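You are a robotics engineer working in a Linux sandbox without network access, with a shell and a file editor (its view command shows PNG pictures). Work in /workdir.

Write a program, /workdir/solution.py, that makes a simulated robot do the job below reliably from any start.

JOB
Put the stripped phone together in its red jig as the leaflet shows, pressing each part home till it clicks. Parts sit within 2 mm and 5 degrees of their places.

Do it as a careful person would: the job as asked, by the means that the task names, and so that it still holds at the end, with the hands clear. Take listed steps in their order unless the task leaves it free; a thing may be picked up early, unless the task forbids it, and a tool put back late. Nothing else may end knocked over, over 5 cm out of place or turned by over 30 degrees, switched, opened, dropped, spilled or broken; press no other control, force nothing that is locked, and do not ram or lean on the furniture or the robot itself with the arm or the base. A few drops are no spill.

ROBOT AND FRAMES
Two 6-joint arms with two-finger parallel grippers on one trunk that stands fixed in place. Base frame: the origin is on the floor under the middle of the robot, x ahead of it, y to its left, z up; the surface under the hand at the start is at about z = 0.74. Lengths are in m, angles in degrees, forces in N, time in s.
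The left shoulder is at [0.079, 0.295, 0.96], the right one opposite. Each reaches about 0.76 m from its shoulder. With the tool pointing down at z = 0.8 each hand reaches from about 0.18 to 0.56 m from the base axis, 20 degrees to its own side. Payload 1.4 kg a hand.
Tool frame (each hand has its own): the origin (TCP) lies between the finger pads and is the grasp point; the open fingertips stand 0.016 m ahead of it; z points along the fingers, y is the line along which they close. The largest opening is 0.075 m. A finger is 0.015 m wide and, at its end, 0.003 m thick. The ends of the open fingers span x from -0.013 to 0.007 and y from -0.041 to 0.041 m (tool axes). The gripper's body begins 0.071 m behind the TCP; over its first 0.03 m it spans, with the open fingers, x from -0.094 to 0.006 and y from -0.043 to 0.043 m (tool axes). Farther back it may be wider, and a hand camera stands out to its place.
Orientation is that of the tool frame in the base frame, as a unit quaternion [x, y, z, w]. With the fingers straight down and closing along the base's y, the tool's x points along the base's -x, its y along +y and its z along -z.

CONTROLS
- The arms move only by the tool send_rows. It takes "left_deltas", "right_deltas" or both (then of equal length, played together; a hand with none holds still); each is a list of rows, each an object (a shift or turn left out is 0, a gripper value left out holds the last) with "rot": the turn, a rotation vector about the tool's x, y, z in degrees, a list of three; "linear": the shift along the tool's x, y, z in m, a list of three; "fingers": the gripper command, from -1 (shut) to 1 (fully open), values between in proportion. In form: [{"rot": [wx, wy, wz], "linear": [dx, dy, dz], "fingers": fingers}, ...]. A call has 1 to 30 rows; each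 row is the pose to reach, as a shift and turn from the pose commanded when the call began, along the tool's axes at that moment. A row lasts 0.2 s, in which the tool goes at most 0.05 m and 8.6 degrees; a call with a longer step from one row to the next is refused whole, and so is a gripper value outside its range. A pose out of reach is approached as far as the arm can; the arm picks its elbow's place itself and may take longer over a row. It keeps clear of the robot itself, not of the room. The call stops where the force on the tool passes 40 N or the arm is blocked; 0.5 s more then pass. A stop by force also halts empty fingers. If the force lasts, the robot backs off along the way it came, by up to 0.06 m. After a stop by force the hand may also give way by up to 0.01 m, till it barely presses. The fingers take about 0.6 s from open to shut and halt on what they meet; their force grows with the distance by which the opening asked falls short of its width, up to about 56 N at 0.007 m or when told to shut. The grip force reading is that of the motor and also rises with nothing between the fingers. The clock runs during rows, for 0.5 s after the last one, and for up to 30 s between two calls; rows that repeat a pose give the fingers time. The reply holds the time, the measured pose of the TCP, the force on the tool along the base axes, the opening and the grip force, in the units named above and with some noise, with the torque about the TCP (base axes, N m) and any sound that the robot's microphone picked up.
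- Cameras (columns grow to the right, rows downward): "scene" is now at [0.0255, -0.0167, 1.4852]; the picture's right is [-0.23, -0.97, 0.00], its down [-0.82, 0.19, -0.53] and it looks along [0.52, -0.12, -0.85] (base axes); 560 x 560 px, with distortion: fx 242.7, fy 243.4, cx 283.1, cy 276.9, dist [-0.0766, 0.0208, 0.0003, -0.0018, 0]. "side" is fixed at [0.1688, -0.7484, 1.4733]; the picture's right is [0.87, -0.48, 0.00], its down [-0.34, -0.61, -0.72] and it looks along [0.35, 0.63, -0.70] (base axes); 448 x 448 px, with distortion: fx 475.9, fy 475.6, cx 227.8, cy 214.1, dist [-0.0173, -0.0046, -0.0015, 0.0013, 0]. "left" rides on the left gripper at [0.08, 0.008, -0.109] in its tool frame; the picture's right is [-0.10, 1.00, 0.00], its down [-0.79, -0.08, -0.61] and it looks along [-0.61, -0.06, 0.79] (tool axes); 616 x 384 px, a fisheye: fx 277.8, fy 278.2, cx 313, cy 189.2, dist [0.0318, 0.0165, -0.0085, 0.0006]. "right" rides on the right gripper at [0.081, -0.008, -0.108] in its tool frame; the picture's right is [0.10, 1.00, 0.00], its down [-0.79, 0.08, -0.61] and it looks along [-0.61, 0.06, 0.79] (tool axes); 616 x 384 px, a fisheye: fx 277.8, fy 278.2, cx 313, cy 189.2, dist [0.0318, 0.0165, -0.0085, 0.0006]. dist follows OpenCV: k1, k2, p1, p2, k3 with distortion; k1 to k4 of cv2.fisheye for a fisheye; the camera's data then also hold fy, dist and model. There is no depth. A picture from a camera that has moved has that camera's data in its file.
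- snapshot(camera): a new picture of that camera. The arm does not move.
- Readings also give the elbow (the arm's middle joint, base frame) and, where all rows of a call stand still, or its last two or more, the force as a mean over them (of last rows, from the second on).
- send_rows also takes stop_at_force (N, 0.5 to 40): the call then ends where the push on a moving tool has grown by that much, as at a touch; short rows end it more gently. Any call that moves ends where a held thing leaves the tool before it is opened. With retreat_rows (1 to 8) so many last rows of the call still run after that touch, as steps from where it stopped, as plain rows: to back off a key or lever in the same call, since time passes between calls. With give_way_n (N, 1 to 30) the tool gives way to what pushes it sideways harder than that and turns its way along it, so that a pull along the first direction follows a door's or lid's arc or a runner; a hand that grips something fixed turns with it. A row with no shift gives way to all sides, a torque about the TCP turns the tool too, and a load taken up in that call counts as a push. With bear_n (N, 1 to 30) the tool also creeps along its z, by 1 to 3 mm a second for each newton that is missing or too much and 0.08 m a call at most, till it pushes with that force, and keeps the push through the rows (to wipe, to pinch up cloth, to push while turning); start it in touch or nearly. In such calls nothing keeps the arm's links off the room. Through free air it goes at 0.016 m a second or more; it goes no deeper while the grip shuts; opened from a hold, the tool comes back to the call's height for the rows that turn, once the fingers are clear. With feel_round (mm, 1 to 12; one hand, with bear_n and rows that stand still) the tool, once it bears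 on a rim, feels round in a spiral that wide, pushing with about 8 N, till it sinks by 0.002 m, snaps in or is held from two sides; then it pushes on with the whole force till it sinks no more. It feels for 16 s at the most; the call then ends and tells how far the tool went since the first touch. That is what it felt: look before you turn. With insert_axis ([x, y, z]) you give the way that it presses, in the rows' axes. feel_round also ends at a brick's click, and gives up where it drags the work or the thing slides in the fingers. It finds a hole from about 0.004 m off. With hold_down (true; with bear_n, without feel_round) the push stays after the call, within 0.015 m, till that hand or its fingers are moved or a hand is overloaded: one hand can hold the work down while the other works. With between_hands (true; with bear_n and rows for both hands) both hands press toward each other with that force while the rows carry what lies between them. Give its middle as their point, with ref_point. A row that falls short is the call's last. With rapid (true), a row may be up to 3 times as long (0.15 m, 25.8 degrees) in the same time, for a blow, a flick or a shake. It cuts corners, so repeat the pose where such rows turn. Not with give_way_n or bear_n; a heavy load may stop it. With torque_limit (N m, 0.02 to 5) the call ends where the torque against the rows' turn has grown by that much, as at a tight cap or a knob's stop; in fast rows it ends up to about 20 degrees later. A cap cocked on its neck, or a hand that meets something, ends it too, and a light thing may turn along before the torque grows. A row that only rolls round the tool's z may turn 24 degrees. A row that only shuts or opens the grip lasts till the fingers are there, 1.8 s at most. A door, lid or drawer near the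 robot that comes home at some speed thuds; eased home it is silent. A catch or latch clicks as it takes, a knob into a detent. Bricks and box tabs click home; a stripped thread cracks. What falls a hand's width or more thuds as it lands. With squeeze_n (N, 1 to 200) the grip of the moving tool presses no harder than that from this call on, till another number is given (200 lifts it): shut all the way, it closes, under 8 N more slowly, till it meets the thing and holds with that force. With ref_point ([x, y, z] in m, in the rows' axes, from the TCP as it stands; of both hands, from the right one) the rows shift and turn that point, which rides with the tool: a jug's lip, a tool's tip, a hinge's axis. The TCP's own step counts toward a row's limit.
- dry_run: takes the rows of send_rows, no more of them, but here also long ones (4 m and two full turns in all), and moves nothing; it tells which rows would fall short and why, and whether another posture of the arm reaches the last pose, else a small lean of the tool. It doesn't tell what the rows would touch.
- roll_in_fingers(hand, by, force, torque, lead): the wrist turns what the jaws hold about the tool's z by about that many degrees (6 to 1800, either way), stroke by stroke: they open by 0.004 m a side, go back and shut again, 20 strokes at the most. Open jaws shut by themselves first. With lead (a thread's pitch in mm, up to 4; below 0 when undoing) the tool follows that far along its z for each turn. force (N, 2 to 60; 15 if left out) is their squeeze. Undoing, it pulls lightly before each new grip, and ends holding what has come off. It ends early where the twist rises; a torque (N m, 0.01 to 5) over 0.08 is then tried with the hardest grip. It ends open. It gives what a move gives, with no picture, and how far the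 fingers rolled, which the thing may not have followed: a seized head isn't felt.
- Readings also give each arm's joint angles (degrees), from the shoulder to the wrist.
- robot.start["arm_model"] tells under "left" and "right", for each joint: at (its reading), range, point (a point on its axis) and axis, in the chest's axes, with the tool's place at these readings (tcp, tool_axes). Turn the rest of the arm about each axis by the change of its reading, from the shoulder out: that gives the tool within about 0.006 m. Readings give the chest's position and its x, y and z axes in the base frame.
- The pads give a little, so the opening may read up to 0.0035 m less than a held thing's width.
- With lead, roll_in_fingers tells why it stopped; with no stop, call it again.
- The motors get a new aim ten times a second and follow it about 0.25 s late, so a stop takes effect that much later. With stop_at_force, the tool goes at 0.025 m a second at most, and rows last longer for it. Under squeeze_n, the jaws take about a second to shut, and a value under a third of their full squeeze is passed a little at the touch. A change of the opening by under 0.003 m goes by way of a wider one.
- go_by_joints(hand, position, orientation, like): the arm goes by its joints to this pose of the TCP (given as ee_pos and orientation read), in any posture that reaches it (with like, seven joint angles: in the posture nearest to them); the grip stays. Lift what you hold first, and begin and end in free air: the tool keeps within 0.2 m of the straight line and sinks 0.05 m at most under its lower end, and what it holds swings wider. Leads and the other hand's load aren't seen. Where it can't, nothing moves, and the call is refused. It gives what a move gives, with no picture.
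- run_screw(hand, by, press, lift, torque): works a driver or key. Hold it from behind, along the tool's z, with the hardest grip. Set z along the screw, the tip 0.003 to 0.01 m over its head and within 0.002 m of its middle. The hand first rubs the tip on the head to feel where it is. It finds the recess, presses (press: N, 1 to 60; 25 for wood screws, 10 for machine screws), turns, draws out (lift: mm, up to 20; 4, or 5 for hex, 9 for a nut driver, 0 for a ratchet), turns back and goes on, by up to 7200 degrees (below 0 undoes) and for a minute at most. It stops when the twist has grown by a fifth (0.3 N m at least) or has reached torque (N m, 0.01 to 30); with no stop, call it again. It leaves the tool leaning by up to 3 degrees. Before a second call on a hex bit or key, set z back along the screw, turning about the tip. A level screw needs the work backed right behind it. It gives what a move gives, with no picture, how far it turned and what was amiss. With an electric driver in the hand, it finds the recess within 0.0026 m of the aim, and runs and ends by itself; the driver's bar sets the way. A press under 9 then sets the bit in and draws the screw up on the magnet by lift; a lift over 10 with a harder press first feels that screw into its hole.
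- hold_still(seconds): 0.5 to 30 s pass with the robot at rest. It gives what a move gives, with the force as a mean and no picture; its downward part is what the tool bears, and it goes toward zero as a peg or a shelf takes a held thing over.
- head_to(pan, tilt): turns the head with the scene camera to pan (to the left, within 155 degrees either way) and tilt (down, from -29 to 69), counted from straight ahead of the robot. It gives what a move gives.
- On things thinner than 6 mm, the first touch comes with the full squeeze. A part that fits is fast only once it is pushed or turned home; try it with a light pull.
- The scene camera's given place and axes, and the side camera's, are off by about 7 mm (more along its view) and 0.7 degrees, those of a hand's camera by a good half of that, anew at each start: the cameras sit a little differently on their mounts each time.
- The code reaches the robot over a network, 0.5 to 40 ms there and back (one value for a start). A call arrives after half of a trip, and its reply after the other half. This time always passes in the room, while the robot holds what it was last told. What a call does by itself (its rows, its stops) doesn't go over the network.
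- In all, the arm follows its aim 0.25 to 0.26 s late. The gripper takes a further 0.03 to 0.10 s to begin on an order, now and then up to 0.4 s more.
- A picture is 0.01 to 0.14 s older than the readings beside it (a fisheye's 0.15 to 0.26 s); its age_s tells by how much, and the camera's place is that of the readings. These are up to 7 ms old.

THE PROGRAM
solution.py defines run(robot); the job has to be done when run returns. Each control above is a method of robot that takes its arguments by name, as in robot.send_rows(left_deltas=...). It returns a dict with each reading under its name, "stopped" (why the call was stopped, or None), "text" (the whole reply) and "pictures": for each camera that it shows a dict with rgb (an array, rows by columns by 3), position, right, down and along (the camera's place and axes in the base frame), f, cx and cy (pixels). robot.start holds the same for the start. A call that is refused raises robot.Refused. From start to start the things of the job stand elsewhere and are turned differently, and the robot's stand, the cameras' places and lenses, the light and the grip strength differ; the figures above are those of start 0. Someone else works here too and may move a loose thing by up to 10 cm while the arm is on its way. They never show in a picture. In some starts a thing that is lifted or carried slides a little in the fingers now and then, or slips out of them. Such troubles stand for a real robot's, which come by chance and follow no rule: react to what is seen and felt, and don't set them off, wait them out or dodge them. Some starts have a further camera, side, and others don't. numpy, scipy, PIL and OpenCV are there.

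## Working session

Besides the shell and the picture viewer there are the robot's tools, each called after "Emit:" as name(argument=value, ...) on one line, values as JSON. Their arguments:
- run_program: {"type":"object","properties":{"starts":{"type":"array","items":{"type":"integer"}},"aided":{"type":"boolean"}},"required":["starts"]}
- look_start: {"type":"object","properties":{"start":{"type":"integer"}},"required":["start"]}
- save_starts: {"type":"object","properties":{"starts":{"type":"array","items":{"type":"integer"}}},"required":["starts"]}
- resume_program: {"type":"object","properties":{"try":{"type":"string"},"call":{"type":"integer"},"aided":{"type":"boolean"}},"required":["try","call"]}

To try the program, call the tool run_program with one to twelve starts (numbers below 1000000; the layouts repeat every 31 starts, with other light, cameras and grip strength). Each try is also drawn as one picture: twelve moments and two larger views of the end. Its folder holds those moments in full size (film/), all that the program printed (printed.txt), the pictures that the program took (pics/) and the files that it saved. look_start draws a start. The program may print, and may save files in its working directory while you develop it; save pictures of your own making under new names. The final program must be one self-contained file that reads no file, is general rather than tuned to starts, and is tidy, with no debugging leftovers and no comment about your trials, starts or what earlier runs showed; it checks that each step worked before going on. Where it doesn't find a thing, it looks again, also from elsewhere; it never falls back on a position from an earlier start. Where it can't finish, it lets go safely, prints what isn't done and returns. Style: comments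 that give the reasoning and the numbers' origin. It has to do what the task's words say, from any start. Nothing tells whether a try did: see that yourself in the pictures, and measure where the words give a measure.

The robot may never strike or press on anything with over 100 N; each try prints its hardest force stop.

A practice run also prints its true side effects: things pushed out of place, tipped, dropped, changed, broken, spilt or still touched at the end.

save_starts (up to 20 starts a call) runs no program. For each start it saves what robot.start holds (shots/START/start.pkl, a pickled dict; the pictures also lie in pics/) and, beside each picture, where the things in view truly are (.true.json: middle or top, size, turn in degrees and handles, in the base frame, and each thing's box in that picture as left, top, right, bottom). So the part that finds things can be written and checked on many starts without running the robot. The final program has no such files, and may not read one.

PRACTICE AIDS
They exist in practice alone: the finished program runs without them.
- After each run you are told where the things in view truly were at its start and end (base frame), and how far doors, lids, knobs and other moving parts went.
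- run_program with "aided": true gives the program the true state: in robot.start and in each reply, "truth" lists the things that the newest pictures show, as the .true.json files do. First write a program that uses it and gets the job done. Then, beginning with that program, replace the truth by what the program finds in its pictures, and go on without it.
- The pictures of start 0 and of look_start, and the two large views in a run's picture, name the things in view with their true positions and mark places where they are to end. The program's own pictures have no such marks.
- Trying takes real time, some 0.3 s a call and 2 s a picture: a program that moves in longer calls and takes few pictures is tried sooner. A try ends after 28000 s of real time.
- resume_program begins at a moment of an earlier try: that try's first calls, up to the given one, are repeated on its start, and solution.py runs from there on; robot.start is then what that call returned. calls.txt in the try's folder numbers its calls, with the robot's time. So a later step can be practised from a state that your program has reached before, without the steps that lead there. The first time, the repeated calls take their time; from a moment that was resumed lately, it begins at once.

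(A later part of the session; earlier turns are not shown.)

```bash
cd /workdir; cat src/a_geo.py src/b_view.py src/c_fingers.py
```

```text
import cv2
import numpy as np
from scipy.ndimage import gaussian_filter1d
from scipy.spatial.transform import Rotation
from scipy.special import ndtr

# ---------------------------------------------------------------- geometry

TABLE = 740.0                       # height of the bench, from the task sheet
DOWN = np.diag([-1.0, 1.0, -1.0])   # tool axes with the fingers straight down
DEG = np.pi / 180
norm = np.linalg.norm


def turn(axis, angle):
    """Rotation about base axis 0, 1 or 2."""
    c, s = np.cos(angle * DEG), np.sin(angle * DEG)
    i, j = (axis + 1) % 3, (axis + 2) % 3
    R = np.eye(3)
    R[i, i], R[i, j], R[j, i], R[j, j] = c, -s, s, c
    return R


def pose(R=None, p=(0, 0, 0)):
    T = np.eye(4)
    if R is not None:
        T[:3, :3] = R
    T[:3, 3] = p
    return T


def flat(x, y, z, yaw=0.0):
    """Pose of something that lies level."""
    return pose(turn(2, yaw), (x, y, z))


def inv(T):
    return pose(T[:3, :3].T, -T[:3, :3].T @ T[:3, 3])


def carry(T, points):
    return np.asarray(points, float) @ T[:3, :3].T + T[:3, 3]


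def step(x):
    """Pose from a shift and a rotation vector."""
    return pose(Rotation.from_rotvec(np.asarray(x[3:], float) * DEG).as_matrix(), x[:3])


def unstep(T):
    return np.r_[T[:3, 3], Rotation.from_matrix(T[:3, :3]).as_rotvec() / DEG]


def shifted(T, x=0.0, y=0.0, z=0.0):
    return pose(p=(x, y, z)) @ T


def yaw_of(T):
    return np.arctan2(T[1, 0], T[0, 0]) / DEG


def wrap(angle, period=360.0):
    return (angle + period / 2) % period - period / 2


def slopes(f, x, h=1e-3):
    """Jacobian of f at x by forward differences."""
    f0 = f(x)
    return np.stack([(f(x + h * e) - f0) / h for e in np.eye(len(x))], -1)


def outline(a, b, r=0.0, x=0.0, y=0.0):
    """Corners of an a by b rectangle round (x, y), rounded with radius r."""
    n = 5 if r else 1
    t = (np.arange(4)[:, None] + (np.arange(n) + 0.5) / n).ravel() * np.pi / 2
    d = np.c_[np.cos(t), np.sin(t)]
    return np.sign(d) * (a / 2 - r, b / 2 - r) + 1.008 * r * d + (x, y)


def at_height(xy, *heights):
    return np.vstack([np.c_[xy, np.full(len(xy), float(z))] for z in heights])


# ---------------------------------------------------------------- pictures

class View:
    """One picture and its lens."""
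    ray_tables = {}

    def __init__(self, picture):
        self.rgb = cv2.GaussianBlur(picture["rgb"].astype(np.float32), (0, 0), 0.5)
        self.focal = np.array([picture["f"], picture.get("fy", picture["f"])])
        self.centre = np.array([picture["cx"], picture["cy"]])
        self.dist = list(picture.get("dist", [0.0] * 5))
        self.fisheye = picture.get("model") == "fisheye"
        u, _, v = np.linalg.svd(np.c_[picture["right"], picture["down"], picture["along"]])
        self.told = pose(u @ v, 1000 * np.array(picture["position"]))
        self.grey = np.full(3, 140.0)
        self.free = np.ones(self.rgb.shape[:2], np.float32)
        if self.fisheye:
            # The lens goes dark beyond about 65 degrees from its axis.
            self.free[self.rays()[..., 2] < np.cos(63 * DEG)] = 0

    def project(self, P):
        k = self.dist
        if self.fisheye:
            r = np.hypot(P[..., 0], P[..., 1]) + 1e-9
            t = np.minimum(np.arctan2(r, P[..., 2]), 1.5)
            xy = P[..., :2] * (t * np.polyval(k[::-1] + [1], t * t) / r)[..., None]
        else:
            a, b = (P[..., i] / np.maximum(P[..., 2], 1.0) for i in (0, 1))
            r2 = np.minimum(a * a + b * b, 4.0)
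            s = 1 + r2 * (k[0] + r2 * (k[1] + r2 * k[4]))
            xy = np.stack([a * s + 2 * k[2] * a * b + k[3] * (r2 + 2 * a * a),
                           b * s + 2 * k[3] * a * b + k[2] * (r2 + 2 * b * b)], -1)
        return xy * self.focal + self.centre

    def rays(self):
        """Unit ray of each pixel of a fisheye."""
        key = (*self.focal, *self.centre, *self.dist)
        if key not in View.ray_tables:
            h, w = self.rgb.shape[:2]
            xy = (np.dstack(np.meshgrid(np.arange(w), np.arange(h))) - self.centre) / self.focal
            t = d = norm(xy, axis=-1) + 1e-9
            for _ in range(10):
                t = d / np.polyval(self.dist[::-1] + [1], t * t)
            View.ray_tables[key] = np.dstack([xy * (np.sin(t) / d)[..., None], np.cos(t)])
        return View.ray_tables[key]

    def sample(self, uv):
        """Colours at a two-dimensional array of pixels, and which of them are in sight."""
        u, v = uv[..., 0].astype(np.float32), uv[..., 1].astype(np.float32)
        return (cv2.remap(self.rgb, u, v, cv2.INTER_LINEAR),
                cv2.remap(self.free, u, v, cv2.INTER_LINEAR) > 0.99)

    def from_above(self, T, half, pitch):
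        """The plane z = 0 of frame T (in the camera's frame) as a map with rows along y."""
        n = 2 * int(half / pitch) + 1
        x, y = np.meshgrid(*[(np.arange(2 * n) - n + 0.5) * pitch / 2] * 2)
        colour, free = self.sample(self.project(carry(T, np.dstack([x, y, 0 * x]))))
        return (cv2.resize(colour, (n, n), interpolation=cv2.INTER_AREA),
                free.reshape(n, 2, n, 2).all((1, 3)))

    def hide(self, points, margin):
        """Leave out what a convex body (camera's frame) covers."""
        cover = np.zeros(self.free.shape, np.uint8)
        ring = np.round(16 * self.project(along_edges(silhouette(points), 8))).astype(np.int32)
        cv2.fillPoly(cover, [ring], 1, shift=4)
        cv2.polylines(cover, [ring], True, 1, 2 * margin, shift=4)
        self.free = self.free * (1 - cover)


def silhouette(points):
    """The corners, in order, on the outline of a convex body as seen from the origin."""
    mid = points.mean(0) / norm(points.mean(0))
    across = np.cross(mid, np.eye(3)[np.argmin(abs(mid))])
    plane = points @ np.c_[across, np.cross(mid, across)] / np.maximum(points @ mid, 1.0)[:, None]
    return points[cv2.convexHull(plane.astype(np.float32), returnPoints=False)[:, 0]]


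def along_edges(corners, n):
    t = np.arange(n)[None, :, None] / n
    return (corners[:, None] * (1 - t) + np.roll(corners, -1, 0)[:, None] * t).reshape(-1, 3)


def outside_by(rays, points):
    """Angle by which each ray misses a convex body; the nearest edge's normal and distance."""
    a = silhouette(points)
    edge = np.roll(a, -1, 0) - a
    n = np.cross(a, edge)
    size = norm(n, axis=1) + 1e-12
    n /= (size * -np.sign(np.sum(n @ a.mean(0))))[:, None]
    miss = rays @ n.T
    k = miss.argmax(-1)
    depth = size[k] / (norm(np.cross(rays, edge[k]), axis=-1) + 1e-9)
    return np.take_along_axis(miss, k[..., None], -1)[..., 0], n[k], depth


class Match:
    """Compares a picture with convex faces that are painted one over the other.

    Light, gloss and background are hardly known, so the picture is cut into small tiles, and
    within each tile every face may take nearly whatever colour suits best. What counts then is
    where the blurred borders between the faces lie.
    """
    TILE = 10

    def __init__(self, view, faces, T, blur):
        self.faces, self.blur = faces, blur / view.focal[0]
        rings = [along_edges(silhouette(carry(T, f)), 8 + int(np.ptp(f) / 2)) for f in faces]
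        uv = view.project(np.vstack(rings))
        h, w = view.free.shape
        uv = uv[(uv > 0).all(1) & (uv < (w - 1, h - 1)).all(1)].astype(int)
        uv = uv[view.free[uv[:, 1], uv[:, 0]] > 0]
        corner = np.unique(uv // self.TILE, axis=0) * self.TILE
        # The tiles overlap, so that a border near a tile's rim still has both its sides.
        v, u = np.mgrid[-2:self.TILE + 2, -2:self.TILE + 2].reshape(2, -1)
        u, v = np.clip(corner[:, :1] + u, 0, w - 1), np.clip(corner[:, 1:] + v, 0, h - 1)
        self.rays, self.colour = view.rays()[v, u], view.rgb[v, u].astype(float)
        near = np.min([abs(outside_by(self.rays, carry(T, f))[0]) for f in faces], 0)
        self.use = view.free[v, u] * (near < (2 * blur + 1.5) / view.focal[0])

    def compare(self, T, usual, trust):
        """Residuals, their slopes for a step of T, and each face's area and colour in each tile.

        The background comes first, then the faces. Their usual colours count like so many
        pixels as trust says.
        """
        cover, slope = np.zeros(self.use.shape), np.zeros(self.use.shape + (6,))
        covers, changes = [cover], []
        for face in self.faces[::-1]:
            miss, n, depth = outside_by(self.rays, carry(T, face))
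            own = ndtr(-miss / self.blur)
            rate = np.exp(-0.5 * (miss / self.blur) ** 2) / (2.507 * self.blur * depth)
            lever = (self.rays * depth[..., None] - T[:3, 3]) @ T[:3, :3]
            n = n @ T[:3, :3]
            moved = rate[..., None] * np.concatenate([n, np.cross(lever, n) * DEG], -1)
            slope = np.where((own > cover)[..., None], moved, slope)
            cover = np.maximum(own, cover)
            covers.append(cover)
            changes.append(slope)
        use = self.use[..., None]
        share = np.diff(np.stack(covers + [np.ones_like(cover)], -1), axis=-1)[..., ::-1] * use
        across = share.transpose(0, 2, 1)
        solve = np.linalg.solve(across @ share + np.diag(trust), across)
        rest = self.colour * use - share @ usual
        colours = usual + solve @ rest
        J = np.einsum("tpkd,tkc->tpcd", np.stack(changes[::-1], 2), np.diff(colours, axis=1),
                      optimize=True).reshape(self.use.shape + (18,)) * use
        J = (J - share @ (solve @ J)).reshape(self.use.shape + (3, 6))
        return self.colour * use - share @ colours, J, share.sum(1), colours


def fit_faces(view, faces, paints, T0, spread, blurs=(2.0, 1.3, 0.9)):
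    """Pose of the faces in the camera's frame, near T0 within the given spreads, and its spreads.

    Paints are in per cent of the bench's grey; None stands for a face of unknown colour.
    """
    prior = np.diag(1 / np.square(spread))
    paints = [None] + list(paints)
    trust = np.array([0.02 if paint is None else 1.5 for paint in paints])
    usual = told = np.array([paint or (70, 70, 70) for paint in paints]) * view.grey / 100
    T, H = T0, prior
    for blur in blurs:
        match = Match(view, faces, T, blur)
        for _ in range(5 if match.use.any() else 0):
            r, J, area, colours = match.compare(T, usual, trust)
            usual = (np.einsum("tk,tkc->kc", area, colours) + 10 * told) / (area.sum(0) + 10)[:, None]
            # A tile weighs by how well it fits; its errors go together over some 24 numbers.
            noise = np.sqrt(24 * (np.square(r).sum((1, 2)) / (3 * match.use.sum(1) + 1) + 6))
            J = (J / noise[:, None, None, None]).reshape(-1, 6)
            H = J.T @ J + prior
            x = np.linalg.solve(H, J.T @ (r / noise[:, None, None]).ravel() - prior @ unstep(inv(T0) @ T))
            T = T @ step(x)
            if norm(x[:3]) < 0.03 * blur and norm(x[3:]) < 0.1 * blur:
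                break
    return T, np.sqrt(np.diag(np.linalg.inv(H)))


def tones(colour):
    """Lightness and tint of colours that are given as shares of the bench's grey."""
    mean = colour.mean(-1, keepdims=True)
    return np.log(mean[..., 0] + 0.25), (colour - mean) / (mean + 0.3)


def search(view, thing, T, half, turns=180.0):
    """Where the thing's top view fits best, up to half mm and turns degrees from pose T.

    Gives the pose (camera's frame) and a score from 0 to 1 for colours and edges together.
    """
    pitch = max(0.5, thing.radius / 40, half / 150)
    n = int(thing.radius / pitch) + 2
    colour, free = view.from_above(T @ pose(p=(0, 0, thing.top)), half + (n + 1) * pitch, pitch)
    colour = (colour / view.grey).astype(np.float32)
    light, tint = tones(colour)
    soft = cv2.GaussianBlur(np.log(colour + 0.25), (0, 0), 0.8)
    gx, gy = (cv2.Sobel(soft, -1, *d) / 8 for d in ((1, 0), (0, 1)))
    free = cv2.erode(free.astype(np.float32), np.ones((3, 3)))
    # Edge directions with their angle doubled, so that it doesn't matter which side is lighter.
    edge = (np.square(gx + 1j * gy).sum(-1) * free / ((gx * gx + gy * gy).sum(-1) + 0.002))
    alike = {}
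    for k, piece in enumerate(thing.pieces):
        if piece.paint:
            own_light, own_tint = tones(np.array(piece.paint) / 100)
            alike[k + 1] = free * np.exp(-0.5 * ((light - own_light) / 0.42) ** 2 - 0.5 * (
                norm(tint - own_tint, axis=-1) / (0.045 + 0.3 * norm(own_tint))) ** 2)

    def correlate(image, kernel):
        return cv2.matchTemplate(image.astype(np.float32), kernel.astype(np.float32), cv2.TM_CCORR)
    turns, best = min(turns, thing.symmetry / 2), (T, 0.0)
    count = int(np.ceil(turns * DEG * thing.radius / pitch / 1.5))
    for yaw in np.linspace(-turns, turns, 2 * count + 1):
        label, lines = np.zeros((2 * n + 1, 2 * n + 1), np.uint8), np.zeros((2 * n + 1, 2 * n + 1), complex)
        for k, piece in enumerate(thing.pieces):
            ring = piece.outline @ turn(2, yaw)[:2, :2].T / pitch + n
            cv2.fillPoly(label, [np.round(16 * ring).astype(np.int32)], k + 1, shift=4)
            for a, b in zip(ring, np.roll(ring, -1, 0)):
                u, v = np.round(np.linspace(a, b, int(norm(b - a)) + 2)).astype(int).T
                lines[v, u] = -(complex(*(b - a)) / (norm(b - a) + 1e-9)) ** 2
        hues = weights = 0
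        for k, similar in alike.items():
            mask = (label == k) / np.sqrt(np.sum(label == k) + 1)
            hues, weights = hues + correlate(similar, mask), weights + mask
        # What is hidden doesn't count, unless it is most of the thing.
        hues = hues / np.maximum(correlate(free, weights), 0.4 * weights.sum())
        edges = correlate(edge.real, lines.real) + correlate(edge.imag, lines.imag)
        edges = edges / np.maximum(correlate(free, abs(lines)), 0.4 * abs(lines).sum())
        score = np.sqrt(np.maximum(hues, 0) * np.maximum(edges, 0))
        v, u = np.unravel_index(score.argmax(), score.shape)
        if score[v, u] > best[1]:
            x, y = (np.array([u, v]) - len(score) // 2) * pitch
            best = T @ flat(x, y, 0, yaw), float(score[v, u])
    return best


# ---------------------------------------------------------------- the gripper in its camera

# Sections of a finger in the tool's frame, measured from its outline in the hand camera:
# (z, x of the camera's side, x of the far side, thickness).
TIP = [(16.0, 6.2, -4.3, 2.7), (-4.0, 6.7, -24.0, 6.0)]
SHANK = [(-4.0, 6.7, -24.0, 6.0), (-40.0, 7.0, -61.0, 20.0), (-58.0, 7.0, -75.0, 23.0)]
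TIP_END = np.array([1.0, 0.0, 16.0])


def fingers(sections, opening):
    return [np.array([(x, side * (opening / 2 + 0.28 + t), z)
                      for z, near, far, thick in sections for x in (near, far) for t in (0, thick)])
            for side in (-1, 1)]


def hide_gripper(view, tool, opening):
    for body, margin in ((TIP, 2), (SHANK, 3)):
        for finger in fingers(body, opening):
            view.hide(carry(tool, finger), margin)
    for width, z in ((opening + 50, -57), (110, -69)):
        view.hide(carry(tool, at_height(outline(101, width, x=-43), z, -90)), 3)


def find_fingertips(view, tool, opening):
    """The tool's frame in the camera's, from the dark open fingertips; None if they don't show."""
    light = np.log(view.rgb.sum(-1) + 30)
    tips = fingers(TIP, opening)
    corners = np.array([(6.2, side * (opening / 2 + 1.5), 16.0) for side in (-1, 1)])
    seen = []
    for tip, corner in zip(tips, corners):
        # The mount's error moves a tip by up to 25 pixels.
        u, v = np.round(view.project(carry(tool, corner))).astype(int)
        shape = 1.0 * (outside_by(view.rays()[v - 8:v + 19, u - 16:u + 17], carry(tool, tip))[0] > 0)
        score = cv2.matchTemplate(light[v - 38:v + 49, u - 46:u + 47], shape.astype(np.float32),
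                                  cv2.TM_CCOEFF_NORMED)
        _, best, _, (du, dv) = cv2.minMaxLoc(score)
        if best < 0.7:
            return None
        seen += [u + du - 30, v + dv - 30]

    def where(x):
        return view.project(carry(tool, corners + x)).ravel()
    shift = np.linalg.lstsq(slopes(where, np.zeros(3)), seen - where(np.zeros(3)), rcond=None)[0]
    tool = tool @ pose(p=shift)
    whole = view.free.copy()
    for finger in fingers([(z + 3, near, far, thick + 12) for z, near, far, thick in SHANK], opening - 12):
        view.hide(carry(tool, finger), 1)
    tool, spread = fit_faces(view, tips, [None, None], tool, [5, 5, 5, 0.3, 0.1, 0.3])
    view.free = whole
    return tool if spread[:3].max() < 0.5 else None
```

```bash
cd /workdir; cat src/d_things.py src/e_plate.py src/f_arm.py
```

```text
# ---------------------------------------------------------------- the things

class Piece:
    """A rounded block of a thing, from height low to high; a mere marking if these are equal."""

    def __init__(self, paint, size, low, high, at=(0, 0), r=0.0):
        self.paint, self.size, self.low, self.high = paint, size, low, high
        self.outline = outline(*size, r, *at)


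def disc(paint, across, low, high, at=(0, 0)):
    return Piece(paint, (across, across), low, high, at, across / 2)


class Thing:
    """Pieces from the bottom up, round an origin under the middle of the first."""

    def __init__(self, name, pieces, symmetry=360):
        self.name, self.pieces, self.symmetry = name, pieces, symmetry
        self.size, self.top = np.array(pieces[0].size, float), pieces[0].high
        self.height = max(piece.high for piece in pieces)
        self.radius = norm(pieces[0].outline, axis=1).max()
        self.faces, self.paints = [], []
        for piece in pieces:
            if piece.low < piece.high:
                self.faces.append(at_height(piece.outline, piece.low, piece.high))
                self.paints.append(None)
            self.faces.append(at_height(piece.outline, piece.high))
            self.paints.append(piece.paint)


class Part(Thing):
    def __init__(self, name, slot, seat, across, pieces, symmetry=360):
        super().__init__(name, pieces, symmetry)
        self.slot, self.seat, self.across = flat(*slot, 13), flat(*seat), across


class Plate(Thing):
    def __init__(self, name, pieces, foot, tint, edge, fall, lighter):
        super().__init__(name, pieces)
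        self.foot, self.fall, self.lighter = foot, fall, lighter
        self.tint, self.edge = np.array(tint, float), np.array(edge, float)


SILVER, BLACK, DARK = (122, 121, 123), (32, 31, 32), (46, 45, 46)
MACRO = Part("macro camera", (62, -62), (-39.5, -17.7, 10), "y", [
    Piece((120, 106, 62), (8.6, 8.6), 0, 3.4), disc((42, 40, 46), 6.2, 3.4, 4.6)], 90)
CAMERA = Part("main camera", (0, -62), (-55.2, -17.8, 10), "y", [
    Piece(SILVER, (11.5, 11.5), 0, 3.4), disc((40, 40, 46), 9.4, 3.4, 4.6)], 90)
BOARD = Part("main board", (-62, -8), (-44.2, 7.9, 10), "x", [
    Piece((55, 83, 58), (35.8, 33.8), 0, 1.6), Piece((54, 52, 51), (18.6, 20.7), 2.4, 2.4, (-5.7, 3.8)),
    Piece(SILVER, (8.5, 11.6), 2.3, 2.3, (11.5, 9)), Piece(DARK, (4, 9.2), 2.3, 2.3, (14.4, -11.1))])
SHIELD = Part("copper shield", (62, 56), (-49.9, 11.7, 11.8), "xy", [
    Piece((118, 75, 45), (18, 20), 0, 2.2)], 180)
SPEAKER = Part("loudspeaker", (-62, 56), (53.3, 16.6, 10), "x", [
    Piece(DARK, (17.6, 16.8), 0, 4), Piece(SILVER, (13, 10), 4, 4), Piece(DARK, (9.6, 6.6), 4, 4)], 180)
CHARGER = Part("charging board", (62, -8), (53.2, -3.5, 10), "x", [
    Piece((46, 64, 100), (18, 18.8), 0, 1.6), Piece(DARK, (3.8, 8.9), 2.5, 2.5, (-5.3, 0.4)),
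    Piece(SILVER, (6, 7.8), 1.6, 2.9, (5.6, 0))])
MOTOR = Part("vibration motor", (-62, -62), (53.3, -20.3, 10), "x", [
    disc((128, 120, 122), 9.9, 0, 2.7), disc((130, 45, 40), 7.3, 2.7, 2.7)], 0)
BATTERY = Part("battery", (-52, -92), (8.9, 0, 10), "y", [
    Piece((136, 130, 128), (65.4, 47.2), 0, 4.3, r=1.4), Piece((132, 99, 43), (5.1, 46), 4.3, 4.3, (-29.6, 0))])
FLEX = Part("flex strip", (54, -92), (9, -3.2, 12.6), "y", [
    Piece((120, 72, 42), (82.8, 8.1), 1.7, 1.7), Piece((120, 105, 95), (4, 9), 1.7, 1.7, (-39.2, 0)),
    Piece((120, 105, 95), (4, 9), 1.7, 1.7, (39.2, 0))], 180)
COVER = Part("board cover", (0, 54), (-44.2, 0, 10), "xy", [
    Piece(BLACK, (37, 54.8), 0, 6, r=2.6), Piece(SILVER, (4.6, 4.6), 6, 6, (-10.9, 20.9)),
    Piece((40, 39, 40), (16.1, 12), 6, 6, (3.1, 7.9)), disc(None, 9.3, 6, 6, (-11.1, -17.9)),
    disc(None, 7, 6, 6, (4.8, -17.7))])
FRAME = Part("inner frame", (0, -4), (0, 0, 10), "y", [
    Piece((107, 109, 113), (135.8, 61.9), 0, 6, r=7.4), Piece(None, (109.4, 57.2), 6, 6, (-10.9, 0), 4),
    Piece((135, 133, 130), (4.7, 4.7), 6, 6, (54.9, -20))])
PANEL = Part("back panel", (0, 92), (0, 0, 16.5), "y", [
    Piece((83, 81, 84), (136, 62), 0, 1.0, r=7.4), disc(None, 8.7, 1, 1, (-56.1, -17.8)),
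    disc(None, 6.7, 1, 1, (-40.2, -17.9))])
BEZEL = Part("lens bezel", (0, -8), (-48.2, -17.8, 17.5), "xy", [
    Piece((108, 108, 113), (30, 14.9), 0, 1.2, r=6.1), disc((20, 20, 23), 7.5, 1.5, 1.5, (-8, 0)),
    disc((20, 20, 23), 7.5, 1.5, 1.5, (8, 0))], 180)
ORDER = [MACRO, CAMERA, BOARD, SHIELD, SPEAKER, CHARGER, MOTOR, BATTERY, FLEX, COVER, FRAME, PANEL, BEZEL]
LARGE_PARTS = [BATTERY, FLEX, FRAME, PANEL]


def rest(name, size, parts):
    pieces = [Piece((114, 126, 133), size, 0, 4.3)]
    pieces += [Piece(p.pieces[0].paint, p.size, 4.3, 4.3, p.slot[:2, 3]) for p in parts
               if p.radius > 10 and p is not FRAME]
    return Plate(name, pieces, 4.3, (-1, 0, 1), (-0.5, 0, 1), 0.147, 1.4)


SMALL = rest("small rest", (183.3, 189.3), [p for p in ORDER if p not in LARGE_PARTS])
LARGE = rest("large rest", (203.4, 261.3), LARGE_PARTS)
JIG = Plate("jig", [Piece((110, 48, 37), (180, 105.4), 0, 8), Piece((100, 101, 103), (136, 62), 8, 8, r=7.4),
                    Piece((42, 42, 44), (65.2, 47.4), 8, 8, (8.9, 0))], 0, (1, -1, 0), (1, -1, 0), 0.8, 0.66)


# ---------------------------------------------------------------- plates as landmarks

def find_edges(view, plate, T, reach):
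    """Where the plate's rim crosses short lines across it: model points, pixels, their normals."""
    eye = inv(T)[:3, 3]
    points, outward = [], []
    for axis in (0, 1):
        for side in (-1, 1):
            run = np.arange(5, plate.size[1 - axis] - 4, 3.0) - plate.size[1 - axis] / 2
            P = np.zeros((len(run), 3))
            P[:, axis], P[:, 1 - axis] = side * plate.size[axis] / 2, run
            # On the sides that face the camera the colour ends at the plate's foot.
            P[:, 2] = plate.foot if side * eye[axis] > plate.size[axis] / 2 else plate.top
            points.append(P)
            outward.append(np.tile(side * np.eye(3)[axis], (len(run), 1)))
    P, out = np.vstack(points), np.vstack(outward)
    uv = view.project(carry(T, P))
    along = view.project(carry(T, P + np.cross(out, (0, 0, 0.1)))) - uv
    along /= norm(along, axis=1, keepdims=True) + 1e-9
    n = along[:, ::-1] * (1, -1)
    n *= np.sign(np.sum(n * (view.project(carry(T, P + 0.1 * out)) - uv), 1))[:, None]
    s = np.arange(-reach - 3, reach + 7.1, 0.5)
    line = uv[:, None] + s[:, None] * n[:, None]
    taken = [view.sample(line + k * along[:, None]) for k in (-1, 0, 1)]
    colour, free = np.mean([t[0] for t in taken], 0), np.all([t[1] for t in taken], 0)
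    # From 3 pixels inside to 7 outside, past the plate's side, the tint must fall to plain grey.
    light = colour.mean(-1) + 10
    tint = colour @ plate.tint / light
    inner, here, outer = np.s_[:, :-20], np.s_[:, 6:-14], np.s_[:, 20:]
    likely = (free[inner] & free[here] & free[outer]
              & (abs((tint[inner] - tint[outer]) / plate.fall - 1) < 0.55)
              & (abs(np.log(light[inner] / light[outer] / plate.lighter)) < 0.7))
    steep = -gaussian_filter1d(colour @ plate.edge, 1.8, axis=1, order=1)[here]
    peak = np.pad((steep[:, 1:-1] >= steep[:, :-2]) & (steep[:, 1:-1] >= steep[:, 2:]), ((0, 0), (1, 1)))
    worth = steep * peak * likely / (plate.fall * light[inner])
    k, i = np.clip(worth.argmax(1), 1, steep.shape[1] - 2), np.arange(len(P))
    a, b, c = steep[i, k - 1], steep[i, k], steep[i, k + 1]
    place = s[k + 6] + 0.25 * (a - c) / np.minimum(a - 2 * b + c, -1e-9)
    good = worth[i, k] > 0.04
    return P[good], (uv + place[:, None] * n)[good], n[good], np.sum(free[:, 2 * reach] & free[:, 2 * reach + 20])


def fit_plate(view, plate, T0, prior, start=None):
    """Refines the plate's pose T0 in the camera's frame; prior is the covariance of a step from it.

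    Gives the pose and its covariance, or None if the rim isn't where it should be.
    """
    weight = np.linalg.inv(prior)
    x = np.zeros(6) if start is None else unstep(inv(T0) @ start)
    for reach in (16, 10, 6, 3, 2):
        P, uv, n, in_sight = find_edges(view, plate, T0 @ step(x), reach)
        if len(P) < 20:
            return None

        def miss(x):
            return np.sum((view.project(carry(T0 @ step(x), P)) - uv) * n, 1)
        J = slopes(miss, x)
        for scale in (0.5, 0.3, 0.2, 0.15, 0.15):
            r = miss(x)
            # Neighbouring points share their errors, so each counts as uncertain by 0.6 pixels.
            w = 1 / (1 + (r / (scale * reach)) ** 2) / max(0.6, 0.3 * reach) ** 2
            H = J.T @ (w[:, None] * J) + weight
            x = x - np.linalg.solve(H, J.T @ (w * r) + weight @ x)
    close = np.sum(abs(miss(x)) < 0.8)
    if close < max(20, 0.5 * in_sight):
        return None
    return T0 @ step(x), np.linalg.inv(H), close, in_sight, np.median(abs(miss(x)))


def bench_grey(view, plate, T):
    """The colour of the bench round a plate, or None if too little of it shows."""
    ring = np.vstack([along_edges(at_height(outline(*(plate.size + gap)), 0), 40) for gap in (30, 60)])
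    colour, free = view.sample(view.project(carry(T, ring))[None])
    return np.median(colour[free], 0) if free.sum() > 40 else None


# ---------------------------------------------------------------- the arm's build

# From robot.start["arm_model"]. Joints: swing, shoulder, elbow, wrist pitch, wrist side, roll.
FOOT = {"left": np.array([60.0, 300.0, 960.0]), "right": np.array([60.0, -300.0, 960.0])}
SHOULDER_OUT, UPPER, FORE, WRIST, ELBOW_BEND = 20.0, 264.0, 252.24, 74.0, 13.76
WRIST_TO_TCP = np.array([44.0, 0.0, 166.3])


def forward(hand, q):
    swing = turn(2, q[0])
    slants = np.array([q[1], q[1] + q[2] - ELBOW_BEND, q[1] + q[2] + q[3]]) * DEG
    links = np.array([UPPER, FORE, WRIST])
    wrist = FOOT[hand] + swing @ (SHOULDER_OUT + links @ np.sin(slants), 0, links @ np.cos(slants))
    R = swing @ turn(1, q[1] + q[2] + q[3]) @ turn(0, q[4]) @ turn(2, q[5])
    return pose(R, wrist + R @ WRIST_TO_TCP)


def inverse(hand, T):
    """Joint angles for a pose of the tool; where it is too far, the elbow comes out under 13.76."""
    wrist = T[:3, 3] - T[:3, :3] @ WRIST_TO_TCP - FOOT[hand]
    swing = np.arctan2(wrist[1], wrist[0]) / DEG
    R = turn(2, -swing) @ T[:3, :3]
    side = np.arcsin(-R[1, 2]) / DEG
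    pitch = np.arctan2(R[0, 2], R[2, 2]) / DEG % 360
    roll = yaw_of((turn(1, pitch) @ turn(0, side)).T @ R)
    out = np.hypot(*wrist[:2]) - SHOULDER_OUT - WRIST * np.sin(pitch * DEG)
    up = wrist[2] - WRIST * np.cos(pitch * DEG)
    c = (out ** 2 + up ** 2 - UPPER ** 2 - FORE ** 2) / (2 * UPPER * FORE)
    bend = np.arccos(np.clip(c, -1, 1))
    shoulder = (np.arctan2(out, up) - np.arctan2(FORE * np.sin(bend), UPPER + FORE * np.cos(bend))) / DEG
    elbow = bend / DEG + ELBOW_BEND - 100 * max(c - 1, 0)
    return np.array([swing, shoulder, elbow, pitch - shoulder - elbow, side, roll])


def lever_arms(hand, q):
    """How far the hand lies out from the shoulder, elbow and wrist, each as a share of its most."""
    fore = FORE * np.sin((q[1] + q[2] - ELBOW_BEND) * DEG)
    hand_out = 130 * np.sin((q[1] + q[2] + q[3]) * DEG)
    return np.array([(UPPER * np.sin(q[1] * DEG) + fore + hand_out) / 500,
                     (fore + hand_out) / 300, hand_out / 130])


class Reckoning:
    """Kalman filter for where the hands truly are, given their readings, and where the plates lie.

    For each arm it holds the zero errors of the joints, their sag under the hand's weight, an
    error of the tool's frame, and a part that is forgotten as the arm moves on (play in the gears
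    and all that isn't modelled).
    """
    PLAY = np.array([0.15, 0.12, 0.12, 0.2, 0.25, 0.3])

    def __init__(self):
        arm = np.r_[[2.0] * 6, [1.0] * 3, [1.0] * 3, [0.5] * 3, self.PLAY]
        self.x = np.zeros(2 * len(arm))
        self.P = np.diag(np.tile(arm, 2) ** 2)
        self.slot = {"left": np.arange(len(arm)), "right": len(arm) + np.arange(len(arm))}
        self.last = {}

    def put(self, name, T, spread):
        """Starts a plate anew at pose T, uncertain by so many mm and degrees."""
        if name not in self.slot:
            self.slot[name] = len(self.x) + np.arange(3)
            self.x, self.P = np.pad(self.x, (0, 3)), np.pad(self.P, (0, 3))
        i = self.slot[name]
        self.x[i] = T[0, 3], T[1, 3], yaw_of(T)
        self.P[i, :] = self.P[:, i] = 0
        self.P[i, i] = np.square([spread[0], spread[0], spread[1]])

    def place(self, name, x=None):
        px, py, yaw = (self.x if x is None else x)[self.slot[name]]
        return flat(px, py, TABLE, yaw)

    def kept(self, hand, q):
        return np.exp(-norm(q - self.last.get(hand, q)) / 40)

    def tool(self, hand, q, x=None):
        e = (self.x if x is None else x)[self.slot[hand]]
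        sag = np.r_[0, e[6:9] * lever_arms(hand, q), 0, 0]
        return forward(hand, q + e[:6] + sag + self.kept(hand, q) * e[15:]) @ step(e[9:15])

    def joints(self, hand, T):
        """The readings with which the tool truly is at T."""
        q = aim = inverse(hand, T)
        for _ in range(5):
            q = q + aim - inverse(hand, self.tool(hand, q))
        return q

    def move_on(self, hand, q):
        i, kept = self.slot[hand][15:], self.kept(hand, q)
        self.x[i] *= kept
        self.P[i, :] *= kept
        self.P[:, i] *= kept
        self.P[i, i] += (1.1 - kept ** 2) * self.PLAY ** 2
        self.last[hand] = q

    def expect(self, hand, name):
        """The plate's pose in the tool's frame, and the slopes of a step from it."""
        def seen(x):
            return inv(self.tool(hand, self.last[hand], x)) @ self.place(name, x)
        T = seen(self.x)
        return T, slopes(lambda x: unstep(inv(T) @ seen(x)), self.x)

    def learn(self, hand, name, seen, covariance):
        """Takes in a fit that had this filter's expectation as its prior."""
        _, H = self.expect(hand, name)
        prior = H @ self.P @ H.T
        gain = self.P @ H.T @ np.linalg.inv(prior)
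        for _ in range(4):
            now = inv(self.tool(hand, self.last[hand])) @ self.place(name)
            self.x = self.x + gain @ unstep(inv(now) @ seen)
        self.P = self.P - gain @ (prior - covariance) @ gain.T
        self.P = (self.P + self.P.T) / 2
```

```bash
cd /workdir; cat src/g_hand.py src/h_job.py
```

```text
# ---------------------------------------------------------------- moving a hand

class Setback(Exception):
    """A step didn't work; it may be tried again."""


def upright(heading, lean=0.0):
    """Tool axes: fingers down, camera behind the heading, tips leaning forward."""
    return turn(2, heading) @ turn(1, -lean) @ DOWN


def leeway(q):
    """Degrees left before a joint's stop, or before the arm is too straight to be steered."""
    return min(q[2] - 25, 140 - q[2], 84 - abs(q[3]), 84 - abs(q[4]), 114 - abs(q[5]))


class Hand:
    # Friction holds each joint until its aim is this far off (degrees, measured by slow steps).
    STICK = np.array([0.3, 1.3, 1.2, 0.9, 0.7, 0.7])
    # Every arrival ends with the joints turning slowly this way, as they do when the hand sinks.
    # Friction and play are then the same each time, and the joints trail their aims by about LAG.
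    WAY = np.array([1.0, 1.0, 1.0, -1.0, 1.0, 1.0])
    RUN_UP = np.array([0.5, 0.2, 0.9, 1.0, 1.1, 1.0])
    # N m for each degree between aim and reading, measured by pressing on the jig.
    STIFFNESS = np.array([80, 80, 80, 10, 10, 10]) * DEG
    LAG = np.array([0.28, 0.77, 0.2, -0.15, 0.46, 0.38])

    def __init__(self, robot, name, reckoning):
        self.robot, self.name, self.reckoning = robot, name, reckoning
        self.take(robot.start)
        self.aim, self.lag, self.arrivals = self.read, self.LAG, 0
        view = View(robot.start["pictures"][name])
        self.in_camera = inv(view.told) @ self.read
        self.in_camera = find_fingertips(view, self.in_camera, self.opening)

    def take(self, reply):
        self.reply = reply
        self.read = pose(Rotation.from_quat(reply[self.name + "_orientation"]).as_matrix(),
                         1000 * np.array(reply[self.name + "_ee_pos"]))
        self.q = inverse(self.name, self.read)
        self.opening = 1000 * reply[self.name + "_grip_width"]
        self.force = np.array(reply[self.name + "_force"])

    def tool(self):
        return self.reckoning.tool(self.name, self.q)

    def camera(self):
        return self.tool() @ inv(self.in_camera)

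    def joints(self, T):
        return self.reckoning.joints(self.name, T)

    def reset(self, T):
        """Goes to a pose by the joints, after which the commanded pose is known exactly."""
        self.take(self.robot.go_by_joints(
            hand=self.name, position=list(T[:3, 3] / 1000),
            orientation=list(Rotation.from_matrix(T[:3, :3]).as_quat())))
        self.aim = T

    def send(self, path, opening=None, **how):
        """Plays one row for each set of joint angles."""
        aims = [self.aim]
        for q in path:
            start, x = aims[-1], unstep(inv(aims[-1]) @ forward(self.name, q))
            n = int(max(norm(x[:3]) / 48, norm(x[3:]) / 8.3)) + 1
            aims += [start @ step(x * (k + 1) / n) for k in range(n)]
        for first in range(1, len(aims), 30):
            rows = []
            for aim in aims[first:first + 30]:
                x = unstep(inv(self.aim) @ aim)
                rows.append({"linear": list(x[:3] / 1000), "rot": list(x[3:])})
                if opening is not None:
                    rows[-1]["fingers"] = float(np.clip(opening / 37.5 - 1, -1, 1))
            self.take(self.robot.send_rows(**{self.name + "_deltas": rows}, **how))
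            self.aim = aim
            if self.reply["stopped"] or "out of reach" in self.reply["text"]:
                self.aim = self.read
                raise Setback(f"the {self.name} arm stopped: {self.reply['stopped'] or 'out of reach'}")

    def aimed(self):
        return inverse(self.name, self.aim)

    def grip(self, opening, rows=2, press=0.0, **how):
        """Moves the fingers, with the joints aimed where they are so that the jolt doesn't shift them."""
        self.send([self.q + (self.lag + self.load((0, 0, -press)) if press else 0)] * rows, opening, **how)

    def rise(self, by, rows=3):
        """Rows that lift the hand straight up from where it is."""
        up = self.joints(shifted(self.tool(), z=by))
        up[2] = max(up[2], min(self.q[2], 25))
        up += 0.5 * self.STICK * np.clip(up - self.q, -1, 1)
        return list(np.linspace(self.aimed(), up, max(rows, int(by / 25) + 1) + 1)[1:])

    def swing(self, start, end):
        """Rows from one set of joint angles to another, eased, and never below the lower end."""
        def tip(q):
            return carry(self.reckoning.tool(self.name, q), TIP_END)
        twist = norm(unstep(inv(forward(self.name, start)) @ forward(self.name, end))[3:])
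        far = max(norm(tip(end) - tip(start)) / 25, norm(end - start) / 5, twist / 4.8)
        n = int(np.ceil(max(far, 1.3 * np.sqrt(far))))
        path = []
        for t in 0.5 - 0.5 * np.cos(np.arange(1, n + 1) * np.pi / n):
            q = start + t * (end - start)
            for _ in range(2):
                low = tip(start)[2] + t * (tip(end)[2] - tip(start)[2]) - tip(q)[2]
                q[1] += low / (tip(q + np.eye(6)[1])[2] - tip(q)[2])
            path.append(q)
        return path

    def arrive(self, T, over=0.0, press=0.0, opening=None):
        """Comes down on the true pose T, always in the same way.

        On the way there the tips keep so high over the bench; at the end they press so hard.
        """
        def lacking(T):
            return TABLE + over - carry(T, TIP_END)[2]
        q = self.joints(T)
        high = self.joints(shifted(T, z=6)) + self.lag - self.WAY * self.RUN_UP
        back = high - 2 * self.WAY * self.STICK
        path = self.rise(lacking(self.tool())) if lacking(self.tool()) > 5 else [self.aimed()]
        if lacking(T) > 25:
            path += self.swing(path[-1], self.joints(shifted(T, z=lacking(T))))
        path = path + self.swing(path[-1], back) if over or abs(back - path[-1]).max() > 6 else [back]
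        path += [back] + list(np.linspace(high - 0.6 * self.WAY * self.STICK, q + self.lag, 6))
        if press:
            path += [q + self.lag + self.load((0, 0, -k * press), q) for k in (0.3, 0.65, 1)]
        self.send(path + path[-1:], opening)
        if not press:
            self.arrivals += 1
            self.lag = self.lag + np.clip(q - self.q, -1, 1) / min(self.arrivals + 1, 6)

    def load(self, force, q=None):
        """How far the joints' aims must lead for the tips to push with this force, and only so."""
        J = slopes(lambda q: carry(forward(self.name, q), TIP_END), self.q if q is None else q)
        return J.T @ np.array(force, float) / (1000 * DEG * self.STIFFNESS)

    def look(self):
        """A picture without the gripper in it."""
        view = View(self.robot.snapshot(camera=self.name)["pictures"][self.name])
        hide_gripper(view, self.in_camera, self.opening)
        self.reckoning.move_on(self.name, self.q)
        return view

    def sight(self, view, plate):
        """Fits a plate in the picture and learns from it; says whether that worked."""
        T, H = self.reckoning.expect(self.name, plate.name)
        T, prior = self.in_camera @ T, H @ self.reckoning.P @ H.T
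        fit = fit_plate(view, plate, T, prior)
        if fit is None:
            tries = [fit_plate(view, plate, T, prior, T @ flat(x, y, 0))
                     for x in (-16, 0, 16) for y in (-16, 0, 16) if x or y]
            fit = max(filter(None, tries), key=lambda f: f[2], default=None)
        if fit is not None:
            self.reckoning.learn(self.name, plate.name, inv(self.in_camera) @ fit[0], fit[1])
            grey = bench_grey(view, plate, fit[0])
            view.grey = view.grey if grey is None else grey
        return fit is not None


# ---------------------------------------------------------------- grips

class Grip:
    """A way to hold a level part: heading in its frame, lean, and a shift along the heading."""

    def __init__(self, part, heading, lean, along=0.0):
        self.part, self.heading, self.lean, self.along = part, heading, lean, along
        self.width = part.size[1 if heading % 180 == 0 else 0]

    def at(self, T, height=0.0):
        """The tool's pose with the tips' lowest corner so high over the underside of the part at T."""
        R = upright(0, self.lean)
        # Leaning, the tips touch a thin part only near their lower corner.
        middle = R @ (TIP_END + (np.clip(self.lean / 4, -4, 4), 0, 0))
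        lowest = min((R @ (x, 0, TIP_END[2]))[2] for x in TIP[0][1:3])
        return T @ flat(0, 0, 0, self.heading) @ pose(R, (self.along - middle[0], 0, height - lowest))

    def __repr__(self):
        return f"Grip({self.heading}, {self.lean}, {self.along})"


def grips(part, across):
    """All grips that close across the given axes of a part."""
    for heading in [h for axis in across for h in {"y": (0, 180), "x": (90, -90)}[axis]]:
        spare = part.size[0 if heading % 180 == 0 else 1] / 2 - 12
        for along in [a for a in (0, -10, 10, -20, 20, -30, 30) if a == 0 or abs(a) <= spare]:
            for lean in range(-24, 37, 4):
                yield Grip(part, heading, lean, along)
# ---------------------------------------------------------------- the job

ASIDE = {"left": pose(upright(45), (215, 480, 950)), "right": pose(upright(-45), (215, -480, 950))}
WAITING = {"left": pose(upright(0), (370, 190, 830)), "right": pose(upright(0), (370, -220, 830))}
CARRY = 36.0
SQUEEZE = 20.0


def level(T, z=None):
    return flat(T[0, 3], T[1, 3], T[2, 3] if z is None else z, yaw_of(T))


class Job:
    def __init__(self, robot):
        self.robot, self.reckoning = robot, Reckoning()
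        self.left, self.right = (Hand(robot, name, self.reckoning) for name in ("left", "right"))
        self.grey = {}

    def place(self, plate):
        return self.reckoning.place(plate.name)

    def survey(self):
        for hand in (self.left, self.right):
            hand.reset(ASIDE[hand.name])
        view = View(self.robot.snapshot(camera="scene")["pictures"]["scene"])
        bench = inv(view.told) @ flat(500, -150, TABLE)
        colour, free = view.from_above(bench, 170, 5)
        view.grey = np.median(colour[free], 0)
        for plate in (JIG, SMALL, LARGE):
            T, score = search(view, plate, bench, 450)
            self.reckoning.put(plate.name, view.told @ T, (12, 2))
            note("survey", plate.name, self.place(plate)[:2, 3], yaw_of(self.place(plate)), score)
        for hand, plate in ((self.right, LARGE), (self.right, JIG), (self.left, SMALL)):
            for height in (110, 60):
                hand.arrive(self.over(hand, self.place(plate)[:3, 3], height), height)
                self.look(hand)
            if plate is JIG:
                self.wait(hand)

    def wait(self, hand):
        path = hand.rise(TABLE + 60 - carry(hand.tool(), TIP_END)[2]) if carry(hand.tool(), TIP_END)[2] < TABLE + 55 else [hand.aimed()]
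        hand.send(path + hand.swing(path[-1], hand.joints(WAITING[hand.name])))

    def look(self, hand):
        view = hand.look()
        view.grey = self.grey.get(hand.name, view.grey)
        tip = carry(hand.tool(), TIP_END)
        view.plates = []
        for plate in sorted((JIG, SMALL, LARGE), key=lambda p: norm(self.place(p)[:3, 3] - tip)):
            if norm(self.place(plate)[:2, 3] - tip[:2]) < plate.radius + 100 and hand.sight(view, plate):
                view.plates.append(plate)
        self.grey[hand.name] = view.grey
        note("look", hand.name, [p.name for p in view.plates], "innov", carry(hand.tool(), TIP_END) - tip)
        return view

    def over(self, hand, point, height):
        """A pose from which the hand's camera sees a point well: as far out as the arm allows."""
        out = point[:2] - FOOT[hand.name][:2]
        heading = np.arctan2(out[1], out[0]) / DEG
        far = min(norm(out) + 30, 440)
        R = upright(heading, np.clip((norm(out) - far) / 8, 0, 20))
        tip = np.r_[FOOT[hand.name][:2] + out / norm(out) * far, TABLE + height]
        return pose(R, tip - R @ TIP_END)

    def locate(self, hand, view, part, P, half=12, turns=20):
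        camera = hand.camera()
        T, score = search(view, part, inv(camera) @ P, half, turns)
        T, spread = fit_faces(view, part.faces, part.paints, T, [2, 2, 0.1, 0.2, 0.2, 4])
        found = level(camera @ T, P[2, 3])
        note("locate", part.name, round(score, 2), unstep(inv(P) @ found)[[0, 1, 5]], spread[[0, 1, 5]])
        return found

    def choose(self, hand, part, across, poses):
        def worth(grip):
            room = min(leeway(inverse(hand.name, grip.at(T, h))) for T in poses for h in (0, 25))
            return min(room, 14) - 0.15 * abs(grip.lean) - 0.1 * abs(grip.along)
        return max(grips(part, across), key=worth)

    def pick(self, hand, grip, P, height):
        part, touch = grip.part, 2.0 * (P[2, 3] < TABLE + 1)
        hand.arrive(grip.at(P, 16), CARRY, opening=min(75, grip.width + 16))
        P = self.locate(hand, self.look(hand), part, P)
        for _ in range(5):
            T = grip.at(P, height)
            hand.arrive(T, press=touch)
            miss = unstep(inv(T) @ hand.tool())
            note("pick miss", miss, hand.force)
            if norm(miss[:2]) < 2 and abs(miss[2]) < 1.0 + touch:
                break
        hand.grip(0, 7, press=touch, squeeze_n=SQUEEZE)
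        note("closed", hand.opening, hand.reply[hand.name + "_grasp_force"], unstep(inv(T) @ hand.tool()))
        x, _, z = (inv(P @ flat(0, 0, 0, grip.heading)) @ hand.tool() @ inv(grip.at(np.eye(4))) @ flat(0, 0, 0, grip.heading))[:3, 3]
        held = inv(Grip(part, grip.heading, grip.lean, grip.along + x).at(np.eye(4), 0 if touch else z))
        return held

    def in_hand(self, hand, view, part, held):
        T, spread = fit_faces(view, part.faces, part.paints, hand.in_camera @ held, [2, 2, 0.2, 1, 1, 2], (3, 2, 1.3, 0.9))
        found = inv(hand.in_camera) @ T
        note("in hand", unstep(inv(held) @ found), spread, hand.opening)
        return found

    def relay(self, part, P, second):
        first = self.choose(self.left, part, "xy", [P])
        note(first, second)
        held = self.pick(self.left, first, P, -1.5)
        spot = max((flat(340, -20, TABLE, yaw) for yaw in range(-180, 180, 10)), key=lambda T: min(
            leeway(inverse("left", first.at(T))), leeway(inverse("right", second.at(T))), 20)
            - 0.05 * abs(wrap(yaw_of(T) + second.heading)))
        self.left.arrive(first.at(spot), CARRY, press=2)
        P = level(self.left.tool() @ held, TABLE)
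        self.left.grip(first.width + 14, 2, press=1)
        self.wait(self.left)
        return P

    def seat(self, part, held, width):
        hand = self.right
        drop = max(2.5, 2.5 + (inv(held) @ np.r_[TIP_END, 1])[2] * -1)
        hand.arrive(shifted(self.place(JIG) @ part.seat, z=drop + 4) @ inv(held), CARRY)
        held = self.in_hand(hand, self.look(hand), part, held)
        S = self.place(JIG) @ part.seat
        for k in range(14):
            hand.arrive(shifted(S, z=drop) @ inv(held))
            miss = unstep(inv(S) @ hand.tool() @ held)
            note("seat miss", miss, hand.force)
            if abs(miss[:2]).max() < 0.45 + 0.04 * k and miss[2] < drop + 1.5:
                break
        self.in_hand(hand, self.look(hand), part, held)
        note("seen miss", unstep(inv(self.place(JIG) @ part.seat) @ hand.tool() @ held))
        tr(self.robot, part)
        hand.grip(width + 7, 2)
        note("opened", unstep(inv(self.place(JIG) @ part.seat) @ hand.tool() @ held))

    def press(self, part, grip, at=(0, 0), forces=(6, 10, 14, 18)):
        hand = self.right
        T = grip.at(self.place(JIG) @ part.seat @ flat(*at, 0), part.height)
        hand.arrive(shifted(T, z=12), 30)
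        view = self.look(hand)
        self.locate(hand, view, part, self.place(JIG) @ part.seat, 4, 10)
        tr(self.robot, part)
        hand.grip(0, 4 + int(hand.opening / 20))
        hand.arrive(T, press=2)
        note("touch", unstep(inv(T) @ hand.tool()), hand.force)
        last = 2
        for force in forces:
            hand.send([hand.q + hand.lag + hand.load((0, 0, -f)) for f in np.linspace(last, force, 4)[1:]])
            last = force
            note("press", force, unstep(inv(T) @ hand.tool()), hand.force)
            if "snap" in hand.reply["text"]:
                break
        snapped = "snap" in hand.reply["text"]
        hand.send([hand.q + hand.load((0, 0, -f)) for f in np.linspace(last, -2, 4)[1:]])
        hand.arrive(shifted(T, z=12), 30, opening=min(75, grip.width + 14))
        self.locate(hand, self.look(hand), part, self.place(JIG) @ part.seat, 4, 10)
        tr(self.robot, part)
        return snapped
```

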